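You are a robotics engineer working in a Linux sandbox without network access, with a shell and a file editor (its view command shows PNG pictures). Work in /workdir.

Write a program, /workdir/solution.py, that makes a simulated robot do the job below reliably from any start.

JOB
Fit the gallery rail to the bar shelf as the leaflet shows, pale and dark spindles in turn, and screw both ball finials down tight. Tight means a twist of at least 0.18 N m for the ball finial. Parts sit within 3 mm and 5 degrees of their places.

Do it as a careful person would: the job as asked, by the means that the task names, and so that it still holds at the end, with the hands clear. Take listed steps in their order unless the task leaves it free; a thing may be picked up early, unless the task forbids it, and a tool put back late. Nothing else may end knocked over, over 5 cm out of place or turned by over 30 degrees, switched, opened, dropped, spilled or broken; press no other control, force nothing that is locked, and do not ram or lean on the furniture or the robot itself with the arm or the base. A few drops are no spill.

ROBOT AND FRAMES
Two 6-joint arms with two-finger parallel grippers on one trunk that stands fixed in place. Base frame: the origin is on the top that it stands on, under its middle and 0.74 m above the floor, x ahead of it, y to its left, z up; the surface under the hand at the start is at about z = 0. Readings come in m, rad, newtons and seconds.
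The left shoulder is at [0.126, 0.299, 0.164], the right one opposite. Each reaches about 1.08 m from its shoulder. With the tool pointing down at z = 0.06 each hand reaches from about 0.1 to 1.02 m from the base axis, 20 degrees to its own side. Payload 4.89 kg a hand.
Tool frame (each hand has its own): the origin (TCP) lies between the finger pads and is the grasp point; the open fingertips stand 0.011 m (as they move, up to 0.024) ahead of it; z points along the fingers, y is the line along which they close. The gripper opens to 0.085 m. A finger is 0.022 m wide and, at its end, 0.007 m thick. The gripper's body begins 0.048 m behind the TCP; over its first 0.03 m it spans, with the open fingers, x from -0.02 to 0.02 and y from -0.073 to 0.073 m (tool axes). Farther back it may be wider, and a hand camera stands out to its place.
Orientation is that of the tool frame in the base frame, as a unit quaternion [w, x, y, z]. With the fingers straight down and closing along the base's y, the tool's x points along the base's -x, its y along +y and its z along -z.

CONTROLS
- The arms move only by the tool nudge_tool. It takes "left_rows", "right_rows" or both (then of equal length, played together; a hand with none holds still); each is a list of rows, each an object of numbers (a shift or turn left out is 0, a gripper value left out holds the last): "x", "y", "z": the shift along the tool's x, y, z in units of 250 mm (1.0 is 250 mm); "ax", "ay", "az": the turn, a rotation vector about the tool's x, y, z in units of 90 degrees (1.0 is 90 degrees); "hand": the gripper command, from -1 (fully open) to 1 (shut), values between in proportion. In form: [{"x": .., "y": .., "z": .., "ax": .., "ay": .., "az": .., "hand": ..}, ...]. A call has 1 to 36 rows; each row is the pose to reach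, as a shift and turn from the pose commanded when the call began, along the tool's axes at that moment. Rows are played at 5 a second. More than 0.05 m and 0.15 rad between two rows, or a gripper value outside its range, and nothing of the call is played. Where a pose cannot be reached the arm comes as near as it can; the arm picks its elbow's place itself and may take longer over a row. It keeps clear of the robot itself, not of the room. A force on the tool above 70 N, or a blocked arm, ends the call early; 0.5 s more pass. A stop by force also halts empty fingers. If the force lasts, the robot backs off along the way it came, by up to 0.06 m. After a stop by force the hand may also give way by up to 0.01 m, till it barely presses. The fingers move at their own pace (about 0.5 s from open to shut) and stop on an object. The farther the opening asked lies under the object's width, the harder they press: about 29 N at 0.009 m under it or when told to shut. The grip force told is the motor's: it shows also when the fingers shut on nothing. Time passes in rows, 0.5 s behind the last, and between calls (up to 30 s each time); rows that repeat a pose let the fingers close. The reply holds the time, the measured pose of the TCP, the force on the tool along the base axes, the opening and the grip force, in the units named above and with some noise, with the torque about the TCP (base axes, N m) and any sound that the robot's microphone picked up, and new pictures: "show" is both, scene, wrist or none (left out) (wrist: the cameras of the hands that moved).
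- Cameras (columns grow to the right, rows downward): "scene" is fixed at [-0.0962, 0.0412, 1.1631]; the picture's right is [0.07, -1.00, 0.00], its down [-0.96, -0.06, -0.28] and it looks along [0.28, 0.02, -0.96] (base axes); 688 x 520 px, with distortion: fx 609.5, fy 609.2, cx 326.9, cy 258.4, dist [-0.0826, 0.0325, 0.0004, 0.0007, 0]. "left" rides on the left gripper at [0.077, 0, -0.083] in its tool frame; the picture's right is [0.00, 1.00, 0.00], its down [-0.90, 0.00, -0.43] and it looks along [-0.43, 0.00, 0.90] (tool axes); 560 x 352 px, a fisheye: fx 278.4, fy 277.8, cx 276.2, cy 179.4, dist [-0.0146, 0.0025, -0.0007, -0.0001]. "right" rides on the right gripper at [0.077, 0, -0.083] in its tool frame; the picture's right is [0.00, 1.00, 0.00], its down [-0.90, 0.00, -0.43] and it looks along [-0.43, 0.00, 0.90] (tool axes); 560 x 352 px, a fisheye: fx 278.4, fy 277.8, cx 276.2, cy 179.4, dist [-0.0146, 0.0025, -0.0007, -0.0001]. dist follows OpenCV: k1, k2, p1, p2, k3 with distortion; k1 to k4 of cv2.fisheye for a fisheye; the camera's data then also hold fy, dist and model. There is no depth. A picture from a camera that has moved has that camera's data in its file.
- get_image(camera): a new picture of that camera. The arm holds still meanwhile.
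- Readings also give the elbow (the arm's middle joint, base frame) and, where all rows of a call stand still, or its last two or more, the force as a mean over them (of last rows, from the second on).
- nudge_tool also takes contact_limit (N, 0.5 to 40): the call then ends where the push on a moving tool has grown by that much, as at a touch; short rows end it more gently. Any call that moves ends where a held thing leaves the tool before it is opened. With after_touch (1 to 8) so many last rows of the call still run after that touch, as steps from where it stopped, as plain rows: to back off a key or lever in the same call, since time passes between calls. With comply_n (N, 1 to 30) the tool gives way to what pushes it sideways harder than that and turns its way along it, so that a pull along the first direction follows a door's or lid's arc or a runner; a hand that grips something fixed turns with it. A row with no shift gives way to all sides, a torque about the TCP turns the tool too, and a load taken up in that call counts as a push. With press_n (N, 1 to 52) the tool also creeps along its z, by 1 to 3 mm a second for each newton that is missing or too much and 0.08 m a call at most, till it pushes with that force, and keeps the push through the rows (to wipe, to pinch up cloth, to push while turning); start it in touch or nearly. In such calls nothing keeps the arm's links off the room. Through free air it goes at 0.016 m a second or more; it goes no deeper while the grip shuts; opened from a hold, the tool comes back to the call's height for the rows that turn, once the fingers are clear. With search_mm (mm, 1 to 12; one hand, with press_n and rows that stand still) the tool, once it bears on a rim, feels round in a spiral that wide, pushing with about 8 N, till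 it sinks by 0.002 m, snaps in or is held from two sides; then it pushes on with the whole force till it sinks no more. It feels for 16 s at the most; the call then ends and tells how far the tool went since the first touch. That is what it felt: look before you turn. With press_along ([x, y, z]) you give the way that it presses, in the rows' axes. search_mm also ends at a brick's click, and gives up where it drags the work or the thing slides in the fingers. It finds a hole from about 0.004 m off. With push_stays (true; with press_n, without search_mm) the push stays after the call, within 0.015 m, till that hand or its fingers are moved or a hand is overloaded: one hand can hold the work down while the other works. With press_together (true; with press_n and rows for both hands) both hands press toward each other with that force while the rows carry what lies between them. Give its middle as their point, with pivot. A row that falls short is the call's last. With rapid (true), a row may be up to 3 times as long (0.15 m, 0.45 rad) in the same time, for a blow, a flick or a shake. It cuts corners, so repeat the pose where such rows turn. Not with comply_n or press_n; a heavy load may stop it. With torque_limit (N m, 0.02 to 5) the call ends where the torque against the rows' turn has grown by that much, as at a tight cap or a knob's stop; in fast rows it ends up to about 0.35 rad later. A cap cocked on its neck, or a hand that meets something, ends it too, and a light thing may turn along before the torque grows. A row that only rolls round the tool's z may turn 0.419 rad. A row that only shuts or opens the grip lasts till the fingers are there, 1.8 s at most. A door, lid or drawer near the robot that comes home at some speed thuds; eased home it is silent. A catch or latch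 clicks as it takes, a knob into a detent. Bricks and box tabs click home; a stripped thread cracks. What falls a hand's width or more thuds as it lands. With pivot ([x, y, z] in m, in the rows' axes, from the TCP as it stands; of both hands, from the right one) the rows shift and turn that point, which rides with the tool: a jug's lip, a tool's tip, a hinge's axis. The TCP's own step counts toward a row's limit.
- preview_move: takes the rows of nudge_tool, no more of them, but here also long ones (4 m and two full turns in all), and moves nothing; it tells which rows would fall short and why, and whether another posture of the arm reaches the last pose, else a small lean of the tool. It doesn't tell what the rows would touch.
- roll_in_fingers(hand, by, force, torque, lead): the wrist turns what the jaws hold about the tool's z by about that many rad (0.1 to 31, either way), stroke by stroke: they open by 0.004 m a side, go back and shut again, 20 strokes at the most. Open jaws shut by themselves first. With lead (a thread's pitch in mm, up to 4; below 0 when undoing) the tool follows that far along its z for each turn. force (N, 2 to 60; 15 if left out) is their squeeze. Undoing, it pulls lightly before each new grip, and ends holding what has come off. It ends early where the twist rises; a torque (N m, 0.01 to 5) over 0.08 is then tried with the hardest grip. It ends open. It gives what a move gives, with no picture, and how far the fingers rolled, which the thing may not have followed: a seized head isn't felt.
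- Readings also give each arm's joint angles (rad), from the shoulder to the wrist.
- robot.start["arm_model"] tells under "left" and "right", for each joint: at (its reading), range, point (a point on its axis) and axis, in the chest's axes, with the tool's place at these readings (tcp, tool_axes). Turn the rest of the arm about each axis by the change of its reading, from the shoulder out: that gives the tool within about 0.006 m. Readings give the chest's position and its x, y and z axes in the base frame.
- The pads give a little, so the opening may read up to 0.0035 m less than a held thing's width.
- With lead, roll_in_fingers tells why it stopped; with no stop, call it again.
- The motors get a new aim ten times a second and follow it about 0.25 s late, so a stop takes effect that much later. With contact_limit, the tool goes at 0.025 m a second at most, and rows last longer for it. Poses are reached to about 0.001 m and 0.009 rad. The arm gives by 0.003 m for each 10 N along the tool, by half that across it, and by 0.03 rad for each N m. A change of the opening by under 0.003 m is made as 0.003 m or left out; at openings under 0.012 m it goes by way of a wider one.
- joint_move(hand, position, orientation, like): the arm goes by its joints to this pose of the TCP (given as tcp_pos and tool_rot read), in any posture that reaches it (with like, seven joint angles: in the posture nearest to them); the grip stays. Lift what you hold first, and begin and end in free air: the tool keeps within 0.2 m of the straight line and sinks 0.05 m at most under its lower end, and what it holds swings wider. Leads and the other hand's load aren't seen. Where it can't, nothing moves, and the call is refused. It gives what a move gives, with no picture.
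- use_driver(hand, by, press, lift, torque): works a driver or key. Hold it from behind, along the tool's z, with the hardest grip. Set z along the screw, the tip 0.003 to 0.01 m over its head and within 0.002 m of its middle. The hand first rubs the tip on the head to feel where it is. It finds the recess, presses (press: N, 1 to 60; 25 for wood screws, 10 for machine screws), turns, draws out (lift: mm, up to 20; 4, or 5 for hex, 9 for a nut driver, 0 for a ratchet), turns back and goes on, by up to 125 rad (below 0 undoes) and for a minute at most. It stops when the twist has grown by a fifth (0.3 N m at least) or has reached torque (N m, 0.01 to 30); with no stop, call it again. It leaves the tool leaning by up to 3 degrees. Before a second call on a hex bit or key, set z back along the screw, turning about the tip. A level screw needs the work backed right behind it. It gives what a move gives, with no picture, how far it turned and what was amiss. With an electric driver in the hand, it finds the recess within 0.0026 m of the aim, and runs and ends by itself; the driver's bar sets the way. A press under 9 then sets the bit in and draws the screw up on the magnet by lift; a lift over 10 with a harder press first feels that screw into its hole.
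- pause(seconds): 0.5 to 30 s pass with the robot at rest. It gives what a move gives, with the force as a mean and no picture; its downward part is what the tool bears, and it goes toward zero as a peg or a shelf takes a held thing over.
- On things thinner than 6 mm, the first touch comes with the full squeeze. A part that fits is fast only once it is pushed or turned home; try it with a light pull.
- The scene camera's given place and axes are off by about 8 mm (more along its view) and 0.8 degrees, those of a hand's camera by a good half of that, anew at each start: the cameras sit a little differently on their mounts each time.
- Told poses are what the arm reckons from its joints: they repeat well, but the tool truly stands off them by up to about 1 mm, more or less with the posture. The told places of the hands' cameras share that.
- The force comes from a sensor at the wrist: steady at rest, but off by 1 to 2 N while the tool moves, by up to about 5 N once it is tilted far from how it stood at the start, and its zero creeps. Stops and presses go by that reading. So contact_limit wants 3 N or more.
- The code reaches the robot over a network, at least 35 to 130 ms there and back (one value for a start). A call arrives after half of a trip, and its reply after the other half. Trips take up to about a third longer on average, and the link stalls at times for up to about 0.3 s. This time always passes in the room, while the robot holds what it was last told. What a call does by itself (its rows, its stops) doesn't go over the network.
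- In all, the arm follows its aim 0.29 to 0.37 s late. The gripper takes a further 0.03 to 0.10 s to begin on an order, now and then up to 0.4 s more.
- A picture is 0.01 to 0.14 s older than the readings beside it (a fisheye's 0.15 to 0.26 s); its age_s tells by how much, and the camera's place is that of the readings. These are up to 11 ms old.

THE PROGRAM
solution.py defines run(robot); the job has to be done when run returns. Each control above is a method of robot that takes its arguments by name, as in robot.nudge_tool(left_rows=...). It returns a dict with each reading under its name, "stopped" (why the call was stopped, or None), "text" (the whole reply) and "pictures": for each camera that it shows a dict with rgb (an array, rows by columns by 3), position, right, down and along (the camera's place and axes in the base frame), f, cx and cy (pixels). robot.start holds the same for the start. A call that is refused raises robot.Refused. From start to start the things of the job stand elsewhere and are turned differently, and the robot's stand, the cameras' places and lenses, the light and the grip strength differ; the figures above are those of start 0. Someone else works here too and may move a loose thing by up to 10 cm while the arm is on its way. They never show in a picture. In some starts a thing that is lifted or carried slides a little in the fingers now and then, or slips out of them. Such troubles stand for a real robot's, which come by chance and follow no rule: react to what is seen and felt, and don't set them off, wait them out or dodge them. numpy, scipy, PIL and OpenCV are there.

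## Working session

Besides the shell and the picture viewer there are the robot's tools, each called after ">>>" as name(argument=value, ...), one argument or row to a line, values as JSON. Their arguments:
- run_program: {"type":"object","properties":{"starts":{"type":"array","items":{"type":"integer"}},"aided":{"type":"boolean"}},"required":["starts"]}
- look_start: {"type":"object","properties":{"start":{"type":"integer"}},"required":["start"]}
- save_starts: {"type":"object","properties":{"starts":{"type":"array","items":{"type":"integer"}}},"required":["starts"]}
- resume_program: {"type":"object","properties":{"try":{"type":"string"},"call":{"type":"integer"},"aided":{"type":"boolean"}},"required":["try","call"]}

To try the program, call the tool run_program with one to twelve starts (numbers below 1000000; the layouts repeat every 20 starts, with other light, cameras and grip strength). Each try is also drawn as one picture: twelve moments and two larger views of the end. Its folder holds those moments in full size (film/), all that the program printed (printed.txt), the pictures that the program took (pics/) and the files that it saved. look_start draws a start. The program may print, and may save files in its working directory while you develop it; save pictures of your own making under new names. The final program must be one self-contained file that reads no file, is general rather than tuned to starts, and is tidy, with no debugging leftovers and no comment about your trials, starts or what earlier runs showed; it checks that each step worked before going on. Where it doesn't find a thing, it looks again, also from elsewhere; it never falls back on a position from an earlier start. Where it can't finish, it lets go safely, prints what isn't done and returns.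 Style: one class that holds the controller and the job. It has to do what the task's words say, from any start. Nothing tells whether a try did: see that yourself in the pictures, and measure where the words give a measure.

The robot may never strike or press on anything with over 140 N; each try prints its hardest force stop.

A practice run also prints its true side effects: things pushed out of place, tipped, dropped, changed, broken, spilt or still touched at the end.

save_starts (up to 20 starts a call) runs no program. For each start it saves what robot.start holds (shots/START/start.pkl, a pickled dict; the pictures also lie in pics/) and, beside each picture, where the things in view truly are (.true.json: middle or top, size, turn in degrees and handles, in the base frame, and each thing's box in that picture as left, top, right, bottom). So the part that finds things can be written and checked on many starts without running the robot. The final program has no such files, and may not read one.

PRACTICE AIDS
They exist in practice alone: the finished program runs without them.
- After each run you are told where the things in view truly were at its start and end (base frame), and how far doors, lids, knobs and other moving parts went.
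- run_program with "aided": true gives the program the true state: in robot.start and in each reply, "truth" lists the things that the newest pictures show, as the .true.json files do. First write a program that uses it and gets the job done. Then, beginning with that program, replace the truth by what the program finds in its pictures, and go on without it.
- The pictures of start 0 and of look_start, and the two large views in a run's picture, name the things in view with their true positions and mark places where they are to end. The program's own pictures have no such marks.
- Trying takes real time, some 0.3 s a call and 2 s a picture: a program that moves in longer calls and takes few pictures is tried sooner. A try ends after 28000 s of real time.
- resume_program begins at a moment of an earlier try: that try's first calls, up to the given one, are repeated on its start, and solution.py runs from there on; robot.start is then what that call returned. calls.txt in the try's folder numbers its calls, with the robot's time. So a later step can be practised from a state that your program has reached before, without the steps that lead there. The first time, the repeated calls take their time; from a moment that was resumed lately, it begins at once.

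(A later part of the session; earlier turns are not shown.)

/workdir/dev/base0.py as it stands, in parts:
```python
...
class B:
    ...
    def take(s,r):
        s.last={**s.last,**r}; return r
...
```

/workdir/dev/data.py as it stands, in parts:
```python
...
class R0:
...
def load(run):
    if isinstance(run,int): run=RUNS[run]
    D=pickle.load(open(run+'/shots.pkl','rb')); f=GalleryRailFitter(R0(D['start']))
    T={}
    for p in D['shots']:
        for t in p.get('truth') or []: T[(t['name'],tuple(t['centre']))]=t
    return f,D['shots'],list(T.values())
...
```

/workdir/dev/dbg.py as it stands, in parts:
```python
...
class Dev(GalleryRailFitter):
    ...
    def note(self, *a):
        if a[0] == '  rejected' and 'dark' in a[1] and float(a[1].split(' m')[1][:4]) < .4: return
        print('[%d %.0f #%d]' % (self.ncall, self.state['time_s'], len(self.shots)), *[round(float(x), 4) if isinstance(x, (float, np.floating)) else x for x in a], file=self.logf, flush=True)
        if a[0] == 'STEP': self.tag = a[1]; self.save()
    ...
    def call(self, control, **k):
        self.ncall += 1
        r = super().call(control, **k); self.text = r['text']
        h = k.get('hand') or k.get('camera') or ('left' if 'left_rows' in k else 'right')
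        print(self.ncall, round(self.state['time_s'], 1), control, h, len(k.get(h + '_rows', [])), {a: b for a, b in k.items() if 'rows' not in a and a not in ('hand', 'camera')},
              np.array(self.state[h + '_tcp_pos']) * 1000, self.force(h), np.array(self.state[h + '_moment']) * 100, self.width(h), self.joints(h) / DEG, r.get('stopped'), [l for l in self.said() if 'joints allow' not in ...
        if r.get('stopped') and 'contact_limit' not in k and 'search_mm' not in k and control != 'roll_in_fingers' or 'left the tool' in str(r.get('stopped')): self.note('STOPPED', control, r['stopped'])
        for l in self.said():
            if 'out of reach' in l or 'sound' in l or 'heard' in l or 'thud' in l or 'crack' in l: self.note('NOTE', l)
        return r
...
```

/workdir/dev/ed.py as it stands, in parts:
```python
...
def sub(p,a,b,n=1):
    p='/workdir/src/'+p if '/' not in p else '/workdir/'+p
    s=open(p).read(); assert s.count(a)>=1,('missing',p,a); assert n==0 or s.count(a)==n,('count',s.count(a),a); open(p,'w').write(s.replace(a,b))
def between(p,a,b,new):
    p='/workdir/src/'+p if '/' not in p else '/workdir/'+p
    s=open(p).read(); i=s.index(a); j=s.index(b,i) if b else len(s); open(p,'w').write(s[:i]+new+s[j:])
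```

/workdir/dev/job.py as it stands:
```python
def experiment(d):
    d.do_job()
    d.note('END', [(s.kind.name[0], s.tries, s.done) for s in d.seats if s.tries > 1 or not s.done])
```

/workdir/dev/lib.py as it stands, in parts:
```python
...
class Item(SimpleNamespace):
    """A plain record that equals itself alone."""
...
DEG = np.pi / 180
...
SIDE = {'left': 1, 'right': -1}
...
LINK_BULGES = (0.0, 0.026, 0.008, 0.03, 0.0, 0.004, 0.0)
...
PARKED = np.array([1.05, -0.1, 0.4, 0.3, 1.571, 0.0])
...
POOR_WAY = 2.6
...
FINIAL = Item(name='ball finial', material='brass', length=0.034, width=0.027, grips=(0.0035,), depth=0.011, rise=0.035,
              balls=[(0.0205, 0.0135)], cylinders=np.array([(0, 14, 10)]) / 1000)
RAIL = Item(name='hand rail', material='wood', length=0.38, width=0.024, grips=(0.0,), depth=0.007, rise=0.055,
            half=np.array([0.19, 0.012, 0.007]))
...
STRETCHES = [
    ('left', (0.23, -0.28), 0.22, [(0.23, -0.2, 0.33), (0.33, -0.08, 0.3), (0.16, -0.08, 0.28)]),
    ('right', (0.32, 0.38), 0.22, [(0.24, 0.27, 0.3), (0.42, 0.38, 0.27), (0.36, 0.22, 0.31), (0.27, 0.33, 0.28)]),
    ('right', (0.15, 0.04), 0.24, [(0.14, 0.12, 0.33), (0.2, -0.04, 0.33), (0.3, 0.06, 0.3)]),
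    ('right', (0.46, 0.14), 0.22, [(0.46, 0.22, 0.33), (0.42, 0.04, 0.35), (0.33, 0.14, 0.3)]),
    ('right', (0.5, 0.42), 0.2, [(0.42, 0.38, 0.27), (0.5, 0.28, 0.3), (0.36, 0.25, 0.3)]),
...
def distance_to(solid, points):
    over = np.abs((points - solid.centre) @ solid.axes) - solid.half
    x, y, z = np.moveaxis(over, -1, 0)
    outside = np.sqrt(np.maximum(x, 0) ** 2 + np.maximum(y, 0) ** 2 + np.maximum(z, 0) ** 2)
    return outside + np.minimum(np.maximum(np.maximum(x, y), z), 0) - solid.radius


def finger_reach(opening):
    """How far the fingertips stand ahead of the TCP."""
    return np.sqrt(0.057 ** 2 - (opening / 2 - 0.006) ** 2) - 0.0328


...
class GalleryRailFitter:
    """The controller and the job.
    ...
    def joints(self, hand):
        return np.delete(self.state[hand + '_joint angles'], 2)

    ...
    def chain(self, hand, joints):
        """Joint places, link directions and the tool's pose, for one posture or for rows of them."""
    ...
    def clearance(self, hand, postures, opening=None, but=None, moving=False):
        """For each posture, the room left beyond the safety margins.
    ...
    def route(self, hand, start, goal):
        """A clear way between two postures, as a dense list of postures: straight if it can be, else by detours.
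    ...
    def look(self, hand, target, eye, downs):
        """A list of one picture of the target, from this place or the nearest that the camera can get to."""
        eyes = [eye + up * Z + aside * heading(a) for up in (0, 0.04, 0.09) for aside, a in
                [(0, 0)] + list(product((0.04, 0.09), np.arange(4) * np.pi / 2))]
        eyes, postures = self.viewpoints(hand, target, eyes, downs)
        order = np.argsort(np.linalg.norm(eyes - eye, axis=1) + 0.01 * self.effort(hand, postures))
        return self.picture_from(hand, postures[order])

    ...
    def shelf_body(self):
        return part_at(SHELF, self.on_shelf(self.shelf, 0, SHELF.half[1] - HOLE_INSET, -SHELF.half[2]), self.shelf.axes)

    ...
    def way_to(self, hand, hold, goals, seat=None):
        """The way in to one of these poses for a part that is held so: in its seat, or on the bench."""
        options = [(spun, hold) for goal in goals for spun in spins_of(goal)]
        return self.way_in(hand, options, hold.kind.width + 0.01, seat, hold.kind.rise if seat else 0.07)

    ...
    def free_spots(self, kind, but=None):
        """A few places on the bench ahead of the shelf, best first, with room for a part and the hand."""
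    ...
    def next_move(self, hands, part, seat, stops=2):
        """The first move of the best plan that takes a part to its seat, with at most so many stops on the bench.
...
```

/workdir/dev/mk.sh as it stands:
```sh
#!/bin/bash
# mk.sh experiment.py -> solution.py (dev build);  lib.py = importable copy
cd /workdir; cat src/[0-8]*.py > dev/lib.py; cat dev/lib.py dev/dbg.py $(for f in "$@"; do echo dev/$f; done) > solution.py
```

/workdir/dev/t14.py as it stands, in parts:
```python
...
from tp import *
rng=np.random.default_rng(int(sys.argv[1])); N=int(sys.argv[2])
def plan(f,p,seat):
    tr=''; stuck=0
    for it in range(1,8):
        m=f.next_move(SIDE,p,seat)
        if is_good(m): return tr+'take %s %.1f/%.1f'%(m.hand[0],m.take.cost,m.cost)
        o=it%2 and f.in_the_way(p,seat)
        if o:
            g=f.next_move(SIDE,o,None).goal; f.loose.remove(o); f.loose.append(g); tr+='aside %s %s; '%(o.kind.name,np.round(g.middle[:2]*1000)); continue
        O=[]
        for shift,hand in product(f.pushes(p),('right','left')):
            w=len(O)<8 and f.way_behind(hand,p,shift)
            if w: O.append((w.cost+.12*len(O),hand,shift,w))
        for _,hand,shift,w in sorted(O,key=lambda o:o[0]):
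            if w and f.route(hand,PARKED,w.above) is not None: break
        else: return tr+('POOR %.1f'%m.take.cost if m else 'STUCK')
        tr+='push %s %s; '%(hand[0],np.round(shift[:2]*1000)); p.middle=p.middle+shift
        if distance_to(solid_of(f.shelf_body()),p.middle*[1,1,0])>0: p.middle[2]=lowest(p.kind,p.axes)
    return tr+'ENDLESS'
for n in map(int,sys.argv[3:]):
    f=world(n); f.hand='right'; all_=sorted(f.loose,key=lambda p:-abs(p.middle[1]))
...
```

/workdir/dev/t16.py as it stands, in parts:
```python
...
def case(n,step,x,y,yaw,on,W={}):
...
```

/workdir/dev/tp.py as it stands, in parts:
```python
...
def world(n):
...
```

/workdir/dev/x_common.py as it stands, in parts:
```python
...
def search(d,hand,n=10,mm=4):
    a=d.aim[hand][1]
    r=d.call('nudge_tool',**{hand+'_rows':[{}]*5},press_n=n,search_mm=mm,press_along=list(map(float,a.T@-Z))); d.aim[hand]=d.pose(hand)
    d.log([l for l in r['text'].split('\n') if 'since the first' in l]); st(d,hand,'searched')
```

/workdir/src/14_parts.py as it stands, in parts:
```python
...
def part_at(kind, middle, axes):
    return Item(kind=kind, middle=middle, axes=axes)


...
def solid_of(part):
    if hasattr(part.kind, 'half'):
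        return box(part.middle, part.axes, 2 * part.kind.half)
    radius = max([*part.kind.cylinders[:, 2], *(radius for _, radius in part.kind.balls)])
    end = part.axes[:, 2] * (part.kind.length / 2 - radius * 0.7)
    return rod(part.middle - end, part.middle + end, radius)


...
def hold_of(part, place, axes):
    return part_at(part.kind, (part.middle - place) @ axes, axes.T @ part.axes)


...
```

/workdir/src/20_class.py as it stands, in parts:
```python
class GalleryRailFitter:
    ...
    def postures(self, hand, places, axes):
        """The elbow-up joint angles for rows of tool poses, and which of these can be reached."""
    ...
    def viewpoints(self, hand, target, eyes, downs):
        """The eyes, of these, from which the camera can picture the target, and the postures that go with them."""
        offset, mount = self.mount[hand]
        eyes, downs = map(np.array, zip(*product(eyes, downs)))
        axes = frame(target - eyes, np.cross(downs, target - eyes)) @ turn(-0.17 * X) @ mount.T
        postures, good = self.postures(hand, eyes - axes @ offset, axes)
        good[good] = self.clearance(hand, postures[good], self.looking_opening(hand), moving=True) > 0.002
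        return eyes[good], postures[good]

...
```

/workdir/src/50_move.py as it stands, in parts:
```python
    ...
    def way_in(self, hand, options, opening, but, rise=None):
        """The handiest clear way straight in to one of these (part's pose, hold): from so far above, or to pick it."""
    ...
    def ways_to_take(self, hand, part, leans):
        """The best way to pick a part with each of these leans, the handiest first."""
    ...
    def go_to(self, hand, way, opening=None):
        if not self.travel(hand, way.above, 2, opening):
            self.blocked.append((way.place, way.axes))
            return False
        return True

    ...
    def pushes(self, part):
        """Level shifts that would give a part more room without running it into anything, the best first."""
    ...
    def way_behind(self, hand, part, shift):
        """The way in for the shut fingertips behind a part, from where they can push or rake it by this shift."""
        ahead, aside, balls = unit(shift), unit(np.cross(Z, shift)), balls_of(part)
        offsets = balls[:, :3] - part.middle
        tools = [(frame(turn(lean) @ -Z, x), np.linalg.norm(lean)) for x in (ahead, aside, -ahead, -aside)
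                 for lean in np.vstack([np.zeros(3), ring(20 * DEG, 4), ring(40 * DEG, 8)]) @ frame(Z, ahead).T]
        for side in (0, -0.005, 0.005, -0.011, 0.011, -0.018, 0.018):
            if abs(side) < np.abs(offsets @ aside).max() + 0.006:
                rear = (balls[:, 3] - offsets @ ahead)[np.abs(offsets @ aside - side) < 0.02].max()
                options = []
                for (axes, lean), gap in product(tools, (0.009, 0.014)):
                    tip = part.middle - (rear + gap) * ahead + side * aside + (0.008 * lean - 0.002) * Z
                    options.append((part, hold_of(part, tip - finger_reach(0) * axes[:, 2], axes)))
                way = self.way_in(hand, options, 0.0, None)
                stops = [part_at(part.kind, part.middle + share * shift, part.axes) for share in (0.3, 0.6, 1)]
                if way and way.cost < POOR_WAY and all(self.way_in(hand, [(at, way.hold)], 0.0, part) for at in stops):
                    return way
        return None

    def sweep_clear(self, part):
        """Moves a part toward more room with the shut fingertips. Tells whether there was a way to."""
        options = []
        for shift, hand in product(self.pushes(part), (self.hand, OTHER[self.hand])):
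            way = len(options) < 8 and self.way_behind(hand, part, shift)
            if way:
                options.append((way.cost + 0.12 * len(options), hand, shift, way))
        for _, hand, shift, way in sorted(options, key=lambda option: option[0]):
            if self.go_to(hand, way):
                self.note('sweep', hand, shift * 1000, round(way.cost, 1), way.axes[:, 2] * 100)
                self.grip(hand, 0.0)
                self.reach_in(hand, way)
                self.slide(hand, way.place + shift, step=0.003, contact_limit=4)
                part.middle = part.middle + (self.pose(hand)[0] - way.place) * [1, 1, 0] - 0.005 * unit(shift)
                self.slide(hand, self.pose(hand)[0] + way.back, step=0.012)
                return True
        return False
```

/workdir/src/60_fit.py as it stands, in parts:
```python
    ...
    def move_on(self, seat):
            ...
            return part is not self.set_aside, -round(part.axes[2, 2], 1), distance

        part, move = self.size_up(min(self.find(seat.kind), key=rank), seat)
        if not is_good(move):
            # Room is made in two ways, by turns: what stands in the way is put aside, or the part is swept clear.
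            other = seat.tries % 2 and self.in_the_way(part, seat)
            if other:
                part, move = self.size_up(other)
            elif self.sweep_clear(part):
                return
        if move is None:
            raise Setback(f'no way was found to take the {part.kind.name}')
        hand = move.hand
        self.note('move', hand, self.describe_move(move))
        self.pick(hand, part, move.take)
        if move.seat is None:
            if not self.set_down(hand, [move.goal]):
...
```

```bash
cd /workdir/dev && python - <<'E'
from ed import *
F='50_move.py'
between(F,"        for side in (0, -0.005, 0.005","            if self.go_to(hand, way):\n                self.note('sweep'",'''        stops = [part_at(part.kind, part.middle + share * shift, part.axes) for share in (0.3, 0.6, 1)]
        best = None
        for side in (0, -0.005, 0.005, -0.011, 0.011, -0.018, 0.018):
            if abs(side) < np.abs(offsets @ aside).max() + 0.006 and (best is None or best.cost > POOR_WAY):
                rear = (balls[:, 3] - offsets @ ahead)[np.abs(offsets @ aside - side) < 0.02].max()
                options = []
                for (axes, lean), gap in product(tools, (0.009, 0.014)):
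                    tip = part.middle - (rear + gap) * ahead + side * aside + (0.008 * lean - 0.002) * Z
                    options.append((part, hold_of(part, tip - finger_reach(0) * axes[:, 2], axes)))
                way = self.way_in(hand, options, 0.0, None)
                if way and all(self.way_in(hand, [(at, way.hold)], 0.0, part) for at in stops):
                    best = way if best is None or way.cost < best.cost else best
        return best

    def sweeps(self, part):
        """Ways to move a part with the shut fingertips, best first. Those after which it can be taken cost less."""
        sweeps = []
        for shift in self.pushes(part):
            ways = {hand: len(sweeps) < 8 and self.way_behind(hand, part, shift) for hand in SIDE}
            if any(ways.values()):
                moved = part_at(part.kind, part.middle + shift, part.axes)
                takes = [take.cost for hand in SIDE for take in self.ways_to_take(hand, moved, (0, 55, 90, 125))]
                later = np.clip(min(takes, default=np.inf) - 2, 0, 3) + 0.12 * len(sweeps)
                sweeps += [Item(hand=hand, shift=shift, way=way, cost=way.cost + later + 0.2 * (hand != self.hand))
                           for hand, way in ways.items() if way]
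        return sorted(sweeps, key=lambda sweep: sweep.cost)

    def sweep_clear(self, part, worth):
        """Moves a part toward more room, by a sweep that costs less than it is worth. Tells whether there was one."""
        for sweep in self.sweeps(part):
            hand, shift, way = sweep.hand, sweep.shift, sweep.way
''')
sub(F,"            if self.go_to(hand, way):\n                self.note('sweep'","            if sweep.cost < worth and self.go_to(hand, way):\n                self.note('sweep'")
sub('60_fit.py',"elif self.sweep_clear(part):","elif self.sweep_clear(part, move.take.cost + 0.5 if move else np.inf):")
s=open('t14.py').read()
i=s.index("        O=[]"); j=s.index("        else: return tr+('POOR")
s=s[:i]+'''        for w in f.sweeps(p):
            hand,shift=w.hand,w.shift
            if w.cost<(m.take.cost+.5 if m else 99) and f.route(hand,PARKED,w.way.above) is not None: break
'''+s[j:]
s=s.replace("rng=np.random.default_rng(int(sys.argv[1])); N=int(sys.argv[2])\n","").replace("for n in map(int,sys.argv[3:]):","if __name__=='__main__': rng=np.random.default_rng(int(sys.argv[1])); N=int(sys.argv[2])\nfor n in map(int,sys.argv[3:]) if __name__=='__main__' else ():")
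open('t14.py','w').write(s)
open('t17.py','w').write('''from t16 import *
from t14 import plan
for c in C[int(sys.argv[1])::2]:
    t=time.time(); print(c,plan(*case(*c)),'%.0fs'%(time.time()-t),flush=True)
if sys.argv[1]=='0':
  for n,h,q in ((5,'left',[95.7,-2.7,135.8,107.9,132.4,-2.2]),(16,'right',[102.1,-2.3,137.5,108.1,125.2,-.1])):
    f=world(n); q=np.array(q)*DEG
    for s in f.seats[:7 if n==5 else 10]: s.filled=True
    for k in range(4):
        f.came_by[h]=PARKED[None]; t=time.time(); a=f.route(h,PARKED,q); b=f.route(h,q,PARKED); print(n,f.clearance(h,q,moving=True),a is not None and len(a),b is not None and len(b),time.time()-t)
else:
  f=world(2)
  for s in f.seats[:10]: s.filled=True
  f.loose=[p for p in f.loose if p.kind is FINIAL]
  for p in f.loose: print(2,p.middle,plan(f,p,f.seats[10]))
''')
E
./mk.sh job.py; python final.py; (python t17.py 0 > /tmp/a.txt & python t17.py 1 > /tmp/b.txt; wait; cat /tmp/a.txt /tmp/b.txt)
```

```text
unused: ['run', '__init__']
long: []
1936 lines
(11, 6, 121, 307, 89, 0) STUCK 8s
(11, 8, 84, 7, -45, 0) STUCK 3s
(2, 0, 142, 383, -91, 0) STUCK 8s
(3, 0, 170, 541, 178, 0) STUCK 8s
(4, 4, 123, 345, -110, 0) push r [-15. -42.]; STUCK 9s
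(4, 0, 210, 298, 177, 0) push r [45. -2.]; take r 1.8/5.7 5s
(5, 6, 116, 313, 177, 0) STUCK 7s
(7, 1, 179, 506, -88, 0) STUCK 9s
(9, 6, 109, 312, -92, 0) STUCK 7s
5 [0.0031] False False 11.408464431762695
5 [0.0031] False False 12.39594292640686
5 [0.0031] False False 11.90799331665039
5 [0.0031] False False 10.966293096542358
16 [0.0141] False False 9.988507509231567
16 [0.0141] False False 9.877265691757202
16 [0.0141] False False 9.073015451431274
16 [0.0141] False False 9.632166624069214
(11, 2, 90, 295, -176, 0) push l [-59. -68.]; take r 1.3/4.6 15s
(2, 6, 137, 261, -178, 0) STUCK 8s
(2, 8, 149, 34, -89, 1) push r [63. 65.]; STUCK 20s
(4, 10, 119, -86, 34, 1) push l [75. 50.]; STUCK 19s
(4, 2, 186, 305, 7, 0) POOR 6.4 2s
(5, 1, 282, 548, 17, 0) push r [10. 44.]; STUCK 15s
(7, 6, 230, 311, -179, 0) POOR 3.0 8s
(9, 7, 115, -72, 87, 0) push l [ -5. -90.]; take l 2.0/4.8 12s
2 [ 0.2422 -0.1728  0.0181] take l 0.1/0.2
2 [ 0.1473 -0.1715  0.0144] push l [-81. -39.]; take l 0.9/3.5
```

```bash
cd /workdir/dev && python - <<'E'
from t16 import *
for c in ((2,8,212,99,-89,1),(4,10,194,-36,34,1)):
    f,p,seat=case(*c)
    T={h:[(round(float(np.arctan2(w.hold.axes[0,2],-w.hold.axes[2,2])/DEG)),round(float(w.cost),1),w.fits) for w in f.ways_to_take(h,p,(0,12,25,35,45,55,70,90,110,125,140))] for h in SIDE}
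    print(T,f.free_spots(p.kind,p)); m=f.next_move(SIDE,p,seat); print(m and m.cost)
    print(distance_to(solid_of(f.shelf_body()),p.middle*[1,1,0]))
E
python - <<'E'
import glob,re,numpy as np
P=[]
for fn in sorted(glob.glob('/workdir/runs/0[23][3456]_*/allcalls.txt')):
    for l in open(fn):
        if 'get_image' in l:
            m=re.search(r'\] ([0-9.]+) \[([^\]]*)\]',l); q=np.array(m.group(2).split(),float); P.append((q[0],float(m.group(1))>.08))
P=np.array(P); print(np.histogram(P[P[:,1]>0,0],[-60,0,60,70,75,80,85,90,95,130]),np.histogram(P[P[:,1]==0,0],[-60,0,60,70,75,80,85,90,95,130]))
E
```

```text
{'left': [(70, 1.0, True), (-70, 1.1, True), (55, 1.1, True), (-125, 1.1, True), (-110, 1.1, True), (90, 1.3, True), (-90, 1.3, True), (110, 1.3, True), (-55, 1.4, True), (125, 1.4, True), (45, 1.5, True), (-45, 1.6, True), (140, 1.8, True), (-35, 1.9, True)], 'right': [(-90, 0.8, True), (90, 0.8, True), (-110, 0.9, True), (70, 0.9, True), (-70, 1.0, True), (110, 1.0, True), (-125, 1.1, True), (55, 1.2, True), (125, 1.3, True), (-55, 1.4, True), (45, 1.8, False), (-45, 1.9, False), (140, 1.9, True), (45, 2.0, True), (-45, 2.3, True), (-35, 2.6, True), (-35, 2.9, False)]} [array([0.42, 0.08, 0.01]), array([0.46, 0.12, 0.01]), array([0.4 , 0.02, 0.01])]
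3.5723792008530273
0.00039473252584446006
{'left': [(70, 0.8, True), (-90, 0.8, True), (90, 0.9, True), (-70, 0.9, True), (55, 1.1, True), (-55, 1.3, True), (45, 1.3, True), (110, 1.5, True), (35, 1.5, True), (-45, 1.5, True), (25, 1.7, True), (-35, 1.8, True), (-25, 2.0, True), (-125, 2.2, True), (125, 2.2, True), (-110, 2.9, True)], 'right': [(70, 0.9, True), (-70, 0.9, True), (55, 1.0, True), (-55, 1.2, True), (-90, 1.3, True), (90, 1.4, True), (-45, 1.4, True), (-35, 1.6, True), (45, 1.7, True), (35, 2.0, True), (-25, 2.0, True), (110, 2.1, True), (25, 2.2, True)]} [array([0.4 , 0.1 , 0.01]), array([0.44, 0.06, 0.01]), array([0.44, 0.14, 0.01])]
3.9974565502557797
0.0004972343162246567
(array([  24, 4443, 1816,  478,  143,   23,    8,    2,    6]), array([-60,   0,  60,  70,  75,  80,  85,  90,  95, 130])) (array([   6,  558, 1011,  104,   17,    4,    1,    1,    0]), array([-60,   0,  60,  70,  75,  80,  85,  90,  95, 130]))
```

```bash
cd /workdir/dev && python - <<'E'
from ed import *
F='20_class.py'
sub(F,'''        good[good] = self.clearance(hand, postures[good], self.looking''','''        # From behind the mast, the hand would hardly find its way back.
        good &= postures[:, 0] < 1.5
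        good[good] = self.clearance(hand, postures[good], self.looking''')
sub('dev/t14.py',"p.middle*[1,1,0])>0: p.middle[2]","p.middle*[1,1,0]+.01*Z)>0: p.middle[2]")
sub('dev/dbg.py',"if 'out of reach' in l or","if 'leant' in l or 'out of reach' in l or")
E
./mk.sh job.py; python final.py; sed -n 300,302p ../runs/034_start507/calls.txt | cut -c1-200; cat mock.py | head -60
```

```text
unused: ['run', '__init__']
long: []
1938 lines
300 809.6 s get_image
301 812.9 s nudge_tool
302 814.5 s nudge_tool
# dry run of the start-up moves with blank pictures, to catch slips of the pen
import pickle, numpy as np, sys
exec(open('/workdir/solution.py').read())
class Mock:
    class Refused(Exception): pass
    def __init__(s,n):
        s.start=pickle.load(open(f'/workdir/shots/{n}/start.pkl','rb')); s.st=dict(s.start); s.f=GalleryRailFitter(s); s.t=0
    def nudge_tool(s,left_rows=None,right_rows=None,**k):
        for h,rows in(('left',left_rows),('right',right_rows)):
            if not rows: continue
            assert len(rows)<=36
            p,R=s.f.pose(h); lp,lR=p,R
            for r in rows:
                P=p+R@np.array([r.get(a,0) for a in'xyz'])*.25; Q=R@turn(np.array([r.get(a,0) for a in('ax','ay','az')])*np.pi/2)
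                assert np.linalg.norm(P-lp)<.05 and np.linalg.norm(turn_of(lR.T@Q))<.15
                lp,lR=P,Q
                if 'hand' in r: s.st[h+'_gripper_width']=(1-r['hand'])*.0425
            q,ok=s.f.postures(h,P,Q)
            x,y,z,w=Rotation.from_matrix(Q).as_quat()
            s.st.update({h+'_tcp_pos':list(P),h+'_tool_rot':[w,x,y,z],h+'_joint angles':np.insert(q,2,0)}); s.t+=len(rows)*.2+.7
        s.st['time_s']=s.t; s.f.state.update(s.st)
        return dict(s.st,stopped=None,text='')
    def get_image(s,camera): return dict(s.st,stopped=None,text='')
if __name__=='__main__': run(Mock(0))
```

```bash
cd /workdir/dev && cat > t18.py <<'E'
from tp import *
import lib,lib_old
if sys.argv[1]=='0':
  for n in (0,5,11):
    w=world(n); out=[]
    for m in (lib_old,lib):
        f=m.GalleryRailFitter(R0(w.robot.start)); f.state.update(w.state); E=[]
        def pf(hand,postures):
            for k,q in enumerate(postures[:4]):
                r=f.route(hand,f.joints(hand),q)
                if r is not None:
                    f.state[hand+'_joint angles']=np.insert(q,2,0); E.append((f.chain(hand,q).place,len(r),k)); return []
            E.append((np.zeros(3),0,-1)); return []
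        f.picture_from=pf
        for hand in SIDE:
            s=SIDE[hand]; f.look(hand,np.array([.21,.05,.034]),np.array([.24,.05,.42]),[X,-X])
            for eye,down in (([0.03,0,0.21],X),([0.06,-0.08*s,0.21],s*Y),([0.14,0,0.2],-X),([0.04,0.1*s,0.21],-s*Y)): f.look(hand,w.shelf.place,w.shelf.place+eye,[down])
            f.shelf=w.shelf
            if hand=='left': f.look(hand,np.array([.43,-.27,0]),np.array([.3,-.18,.42]),[X,-X]); f.leaflet=w.leaflet
            st=STRETCHES[hand=='right']
            for eye in st[3]: f.look(hand,np.append(st[1],.02),np.array(eye),[X,-X])
        out.append(E)
    print(n,[(int(np.linalg.norm(a[0]-b[0])*1000),a[1],b[1],b[2]) for a,b in zip(*out)],flush=True)
else:
  for n in range(20):
    f=world(n); f.hand='right'
    for s in f.seats[:9]: s.filled=True
    f.loose=[p for p in f.loose if p.kind in (RAIL,FINIAL)]; p=[p for p in f.loose if p.kind is RAIL][0]
    m=f.next_move(SIDE,p,f.seats[9]); h=m.hand; f.loose.remove(p); f.load[h]=m.take.hold; f.opening[h]=.024
    q=f.postures(h,m.take.place+.056*Z,m.take.axes)[0]; f.state[h+'_joint angles']=np.insert(q,2,0)
    w=f.way_to(h,f.load[h],[m.goal],m.seat); t=time.time(); r=f.route(h,q,w.above)
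    if r is None: print(n,'NONE'); continue
    c=f.clearance(h,r,moving=True); P=f.chain(h,r).place
    print(n,h,len(r),np.round([c[0]*1000,c.min()*1000,c[-1]*1000]),P.max(0),'%.1fs'%(time.time()-t),flush=True)
E
(python t18.py 0 > /tmp/a.txt & python t18.py 1 > /tmp/b.txt; wait; cat /tmp/a.txt /tmp/b.txt)
```

```text
0 [(108, 59, 45, 0), (33, 57, 12, 0), (0, 33, 32, 0), (0, 97, 97, 0), (0, 34, 34, 0), (0, 28, 28, 0), (0, 8, 8, 0), (0, 23, 23, 0), (0, 64, 64, 0), (0, 42, 42, 0), (0, 12, 12, 0), (0, 35, 35, 0), (0, 97, 97, 0), (0, 34, 34, 0), (0, 27, 27, 0), (0, 42, 42, 0), (0, 46, 46, 0), (0, 17, 17, 0)]
5 [(108, 59, 45, 0), (34, 58, 19, 0), (0, 33, 33, 0), (0, 97, 97, 0), (0, 33, 33, 0), (0, 37, 37, 0), (0, 8, 8, 0), (0, 23, 23, 0), (0, 64, 64, 0), (0, 42, 42, 0), (0, 12, 12, 0), (0, 35, 35, 0), (0, 96, 96, 0), (0, 34, 34, 0), (0, 27, 27, 0), (0, 42, 42, 0), (0, 46, 46, 0), (0, 17, 17, 0)]
11 [(108, 59, 45, 0), (34, 58, 18, 0), (0, 33, 33, 0), (0, 97, 97, 0), (0, 34, 34, 0), (0, 36, 36, 0), (0, 8, 8, 0), (0, 23, 23, 0), (0, 64, 64, 0), (0, 42, 42, 0), (0, 11, 11, 0), (0, 35, 35, 0), (0, 96, 96, 0), (0, 34, 34, 0), (0, 26, 26, 0), (0, 42, 42, 0), (0, 47, 47, 0), (0, 17, 17, 0)]
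0 right 50 [14. 14. 17.] [0.3858 0.3669 0.184 ] 0.0s
1 right 64 [13.  6. 17.] [0.4252 0.4185 0.1811] 0.0s
2 right 51 [18. 14. 14.] [0.3542 0.3844 0.189 ] 0.0s
3 right 50 [18. 17. 17.] [0.3711 0.3908 0.185 ] 0.0s
4 right 27 [15. 14. 14.] [0.5008 0.3786 0.1508] 0.1s
5 right 85 [ 9.  4. 14.] [0.3702 0.4757 0.2073] 0.1s
6 right 57 [18. 17. 17.] [0.3712 0.3644 0.2011] 0.0s
7 right 70 [18. 12. 15.] [0.5208 0.3909 0.1855] 0.2s
8 right 68 [18. 11. 16.] [0.3893 0.4054 0.1988] 0.1s
9 right 58 [17. 12. 17.] [0.3816 0.4126 0.1889] 0.0s
10 right 40 [18. 12. 12.] [0.3604 0.3383 0.177 ] 0.0s
11 right 45 [18. 16. 16.] [0.3513 0.3811 0.1817] 0.0s
12 right 62 [18.  1. 17.] [0.4308 0.4362 0.1878] 0.0s
13 right 56 [18. 17. 17.] [0.4271 0.3743 0.1937] 0.0s
14 right 42 [18. 14. 14.] [0.3654 0.3622 0.1777] 0.0s
15 right 52 [18. 17. 17.] [0.3544 0.3774 0.1905] 0.0s
16 right 49 [13. 13. 14.] [0.3797 0.3629 0.1813] 0.0s
17 right 51 [17. 17. 17.] [0.4371 0.3381 0.1864] 0.0s
18 right 62 [12. 12. 17.] [0.4247 0.4069 0.1959] 0.0s
19 right 50 [18. 13. 13.] [0.3711 0.361  0.1886] 0.0s
```

```bash
cd /workdir && dev/mk.sh job.py
```

```text
(no output)
```

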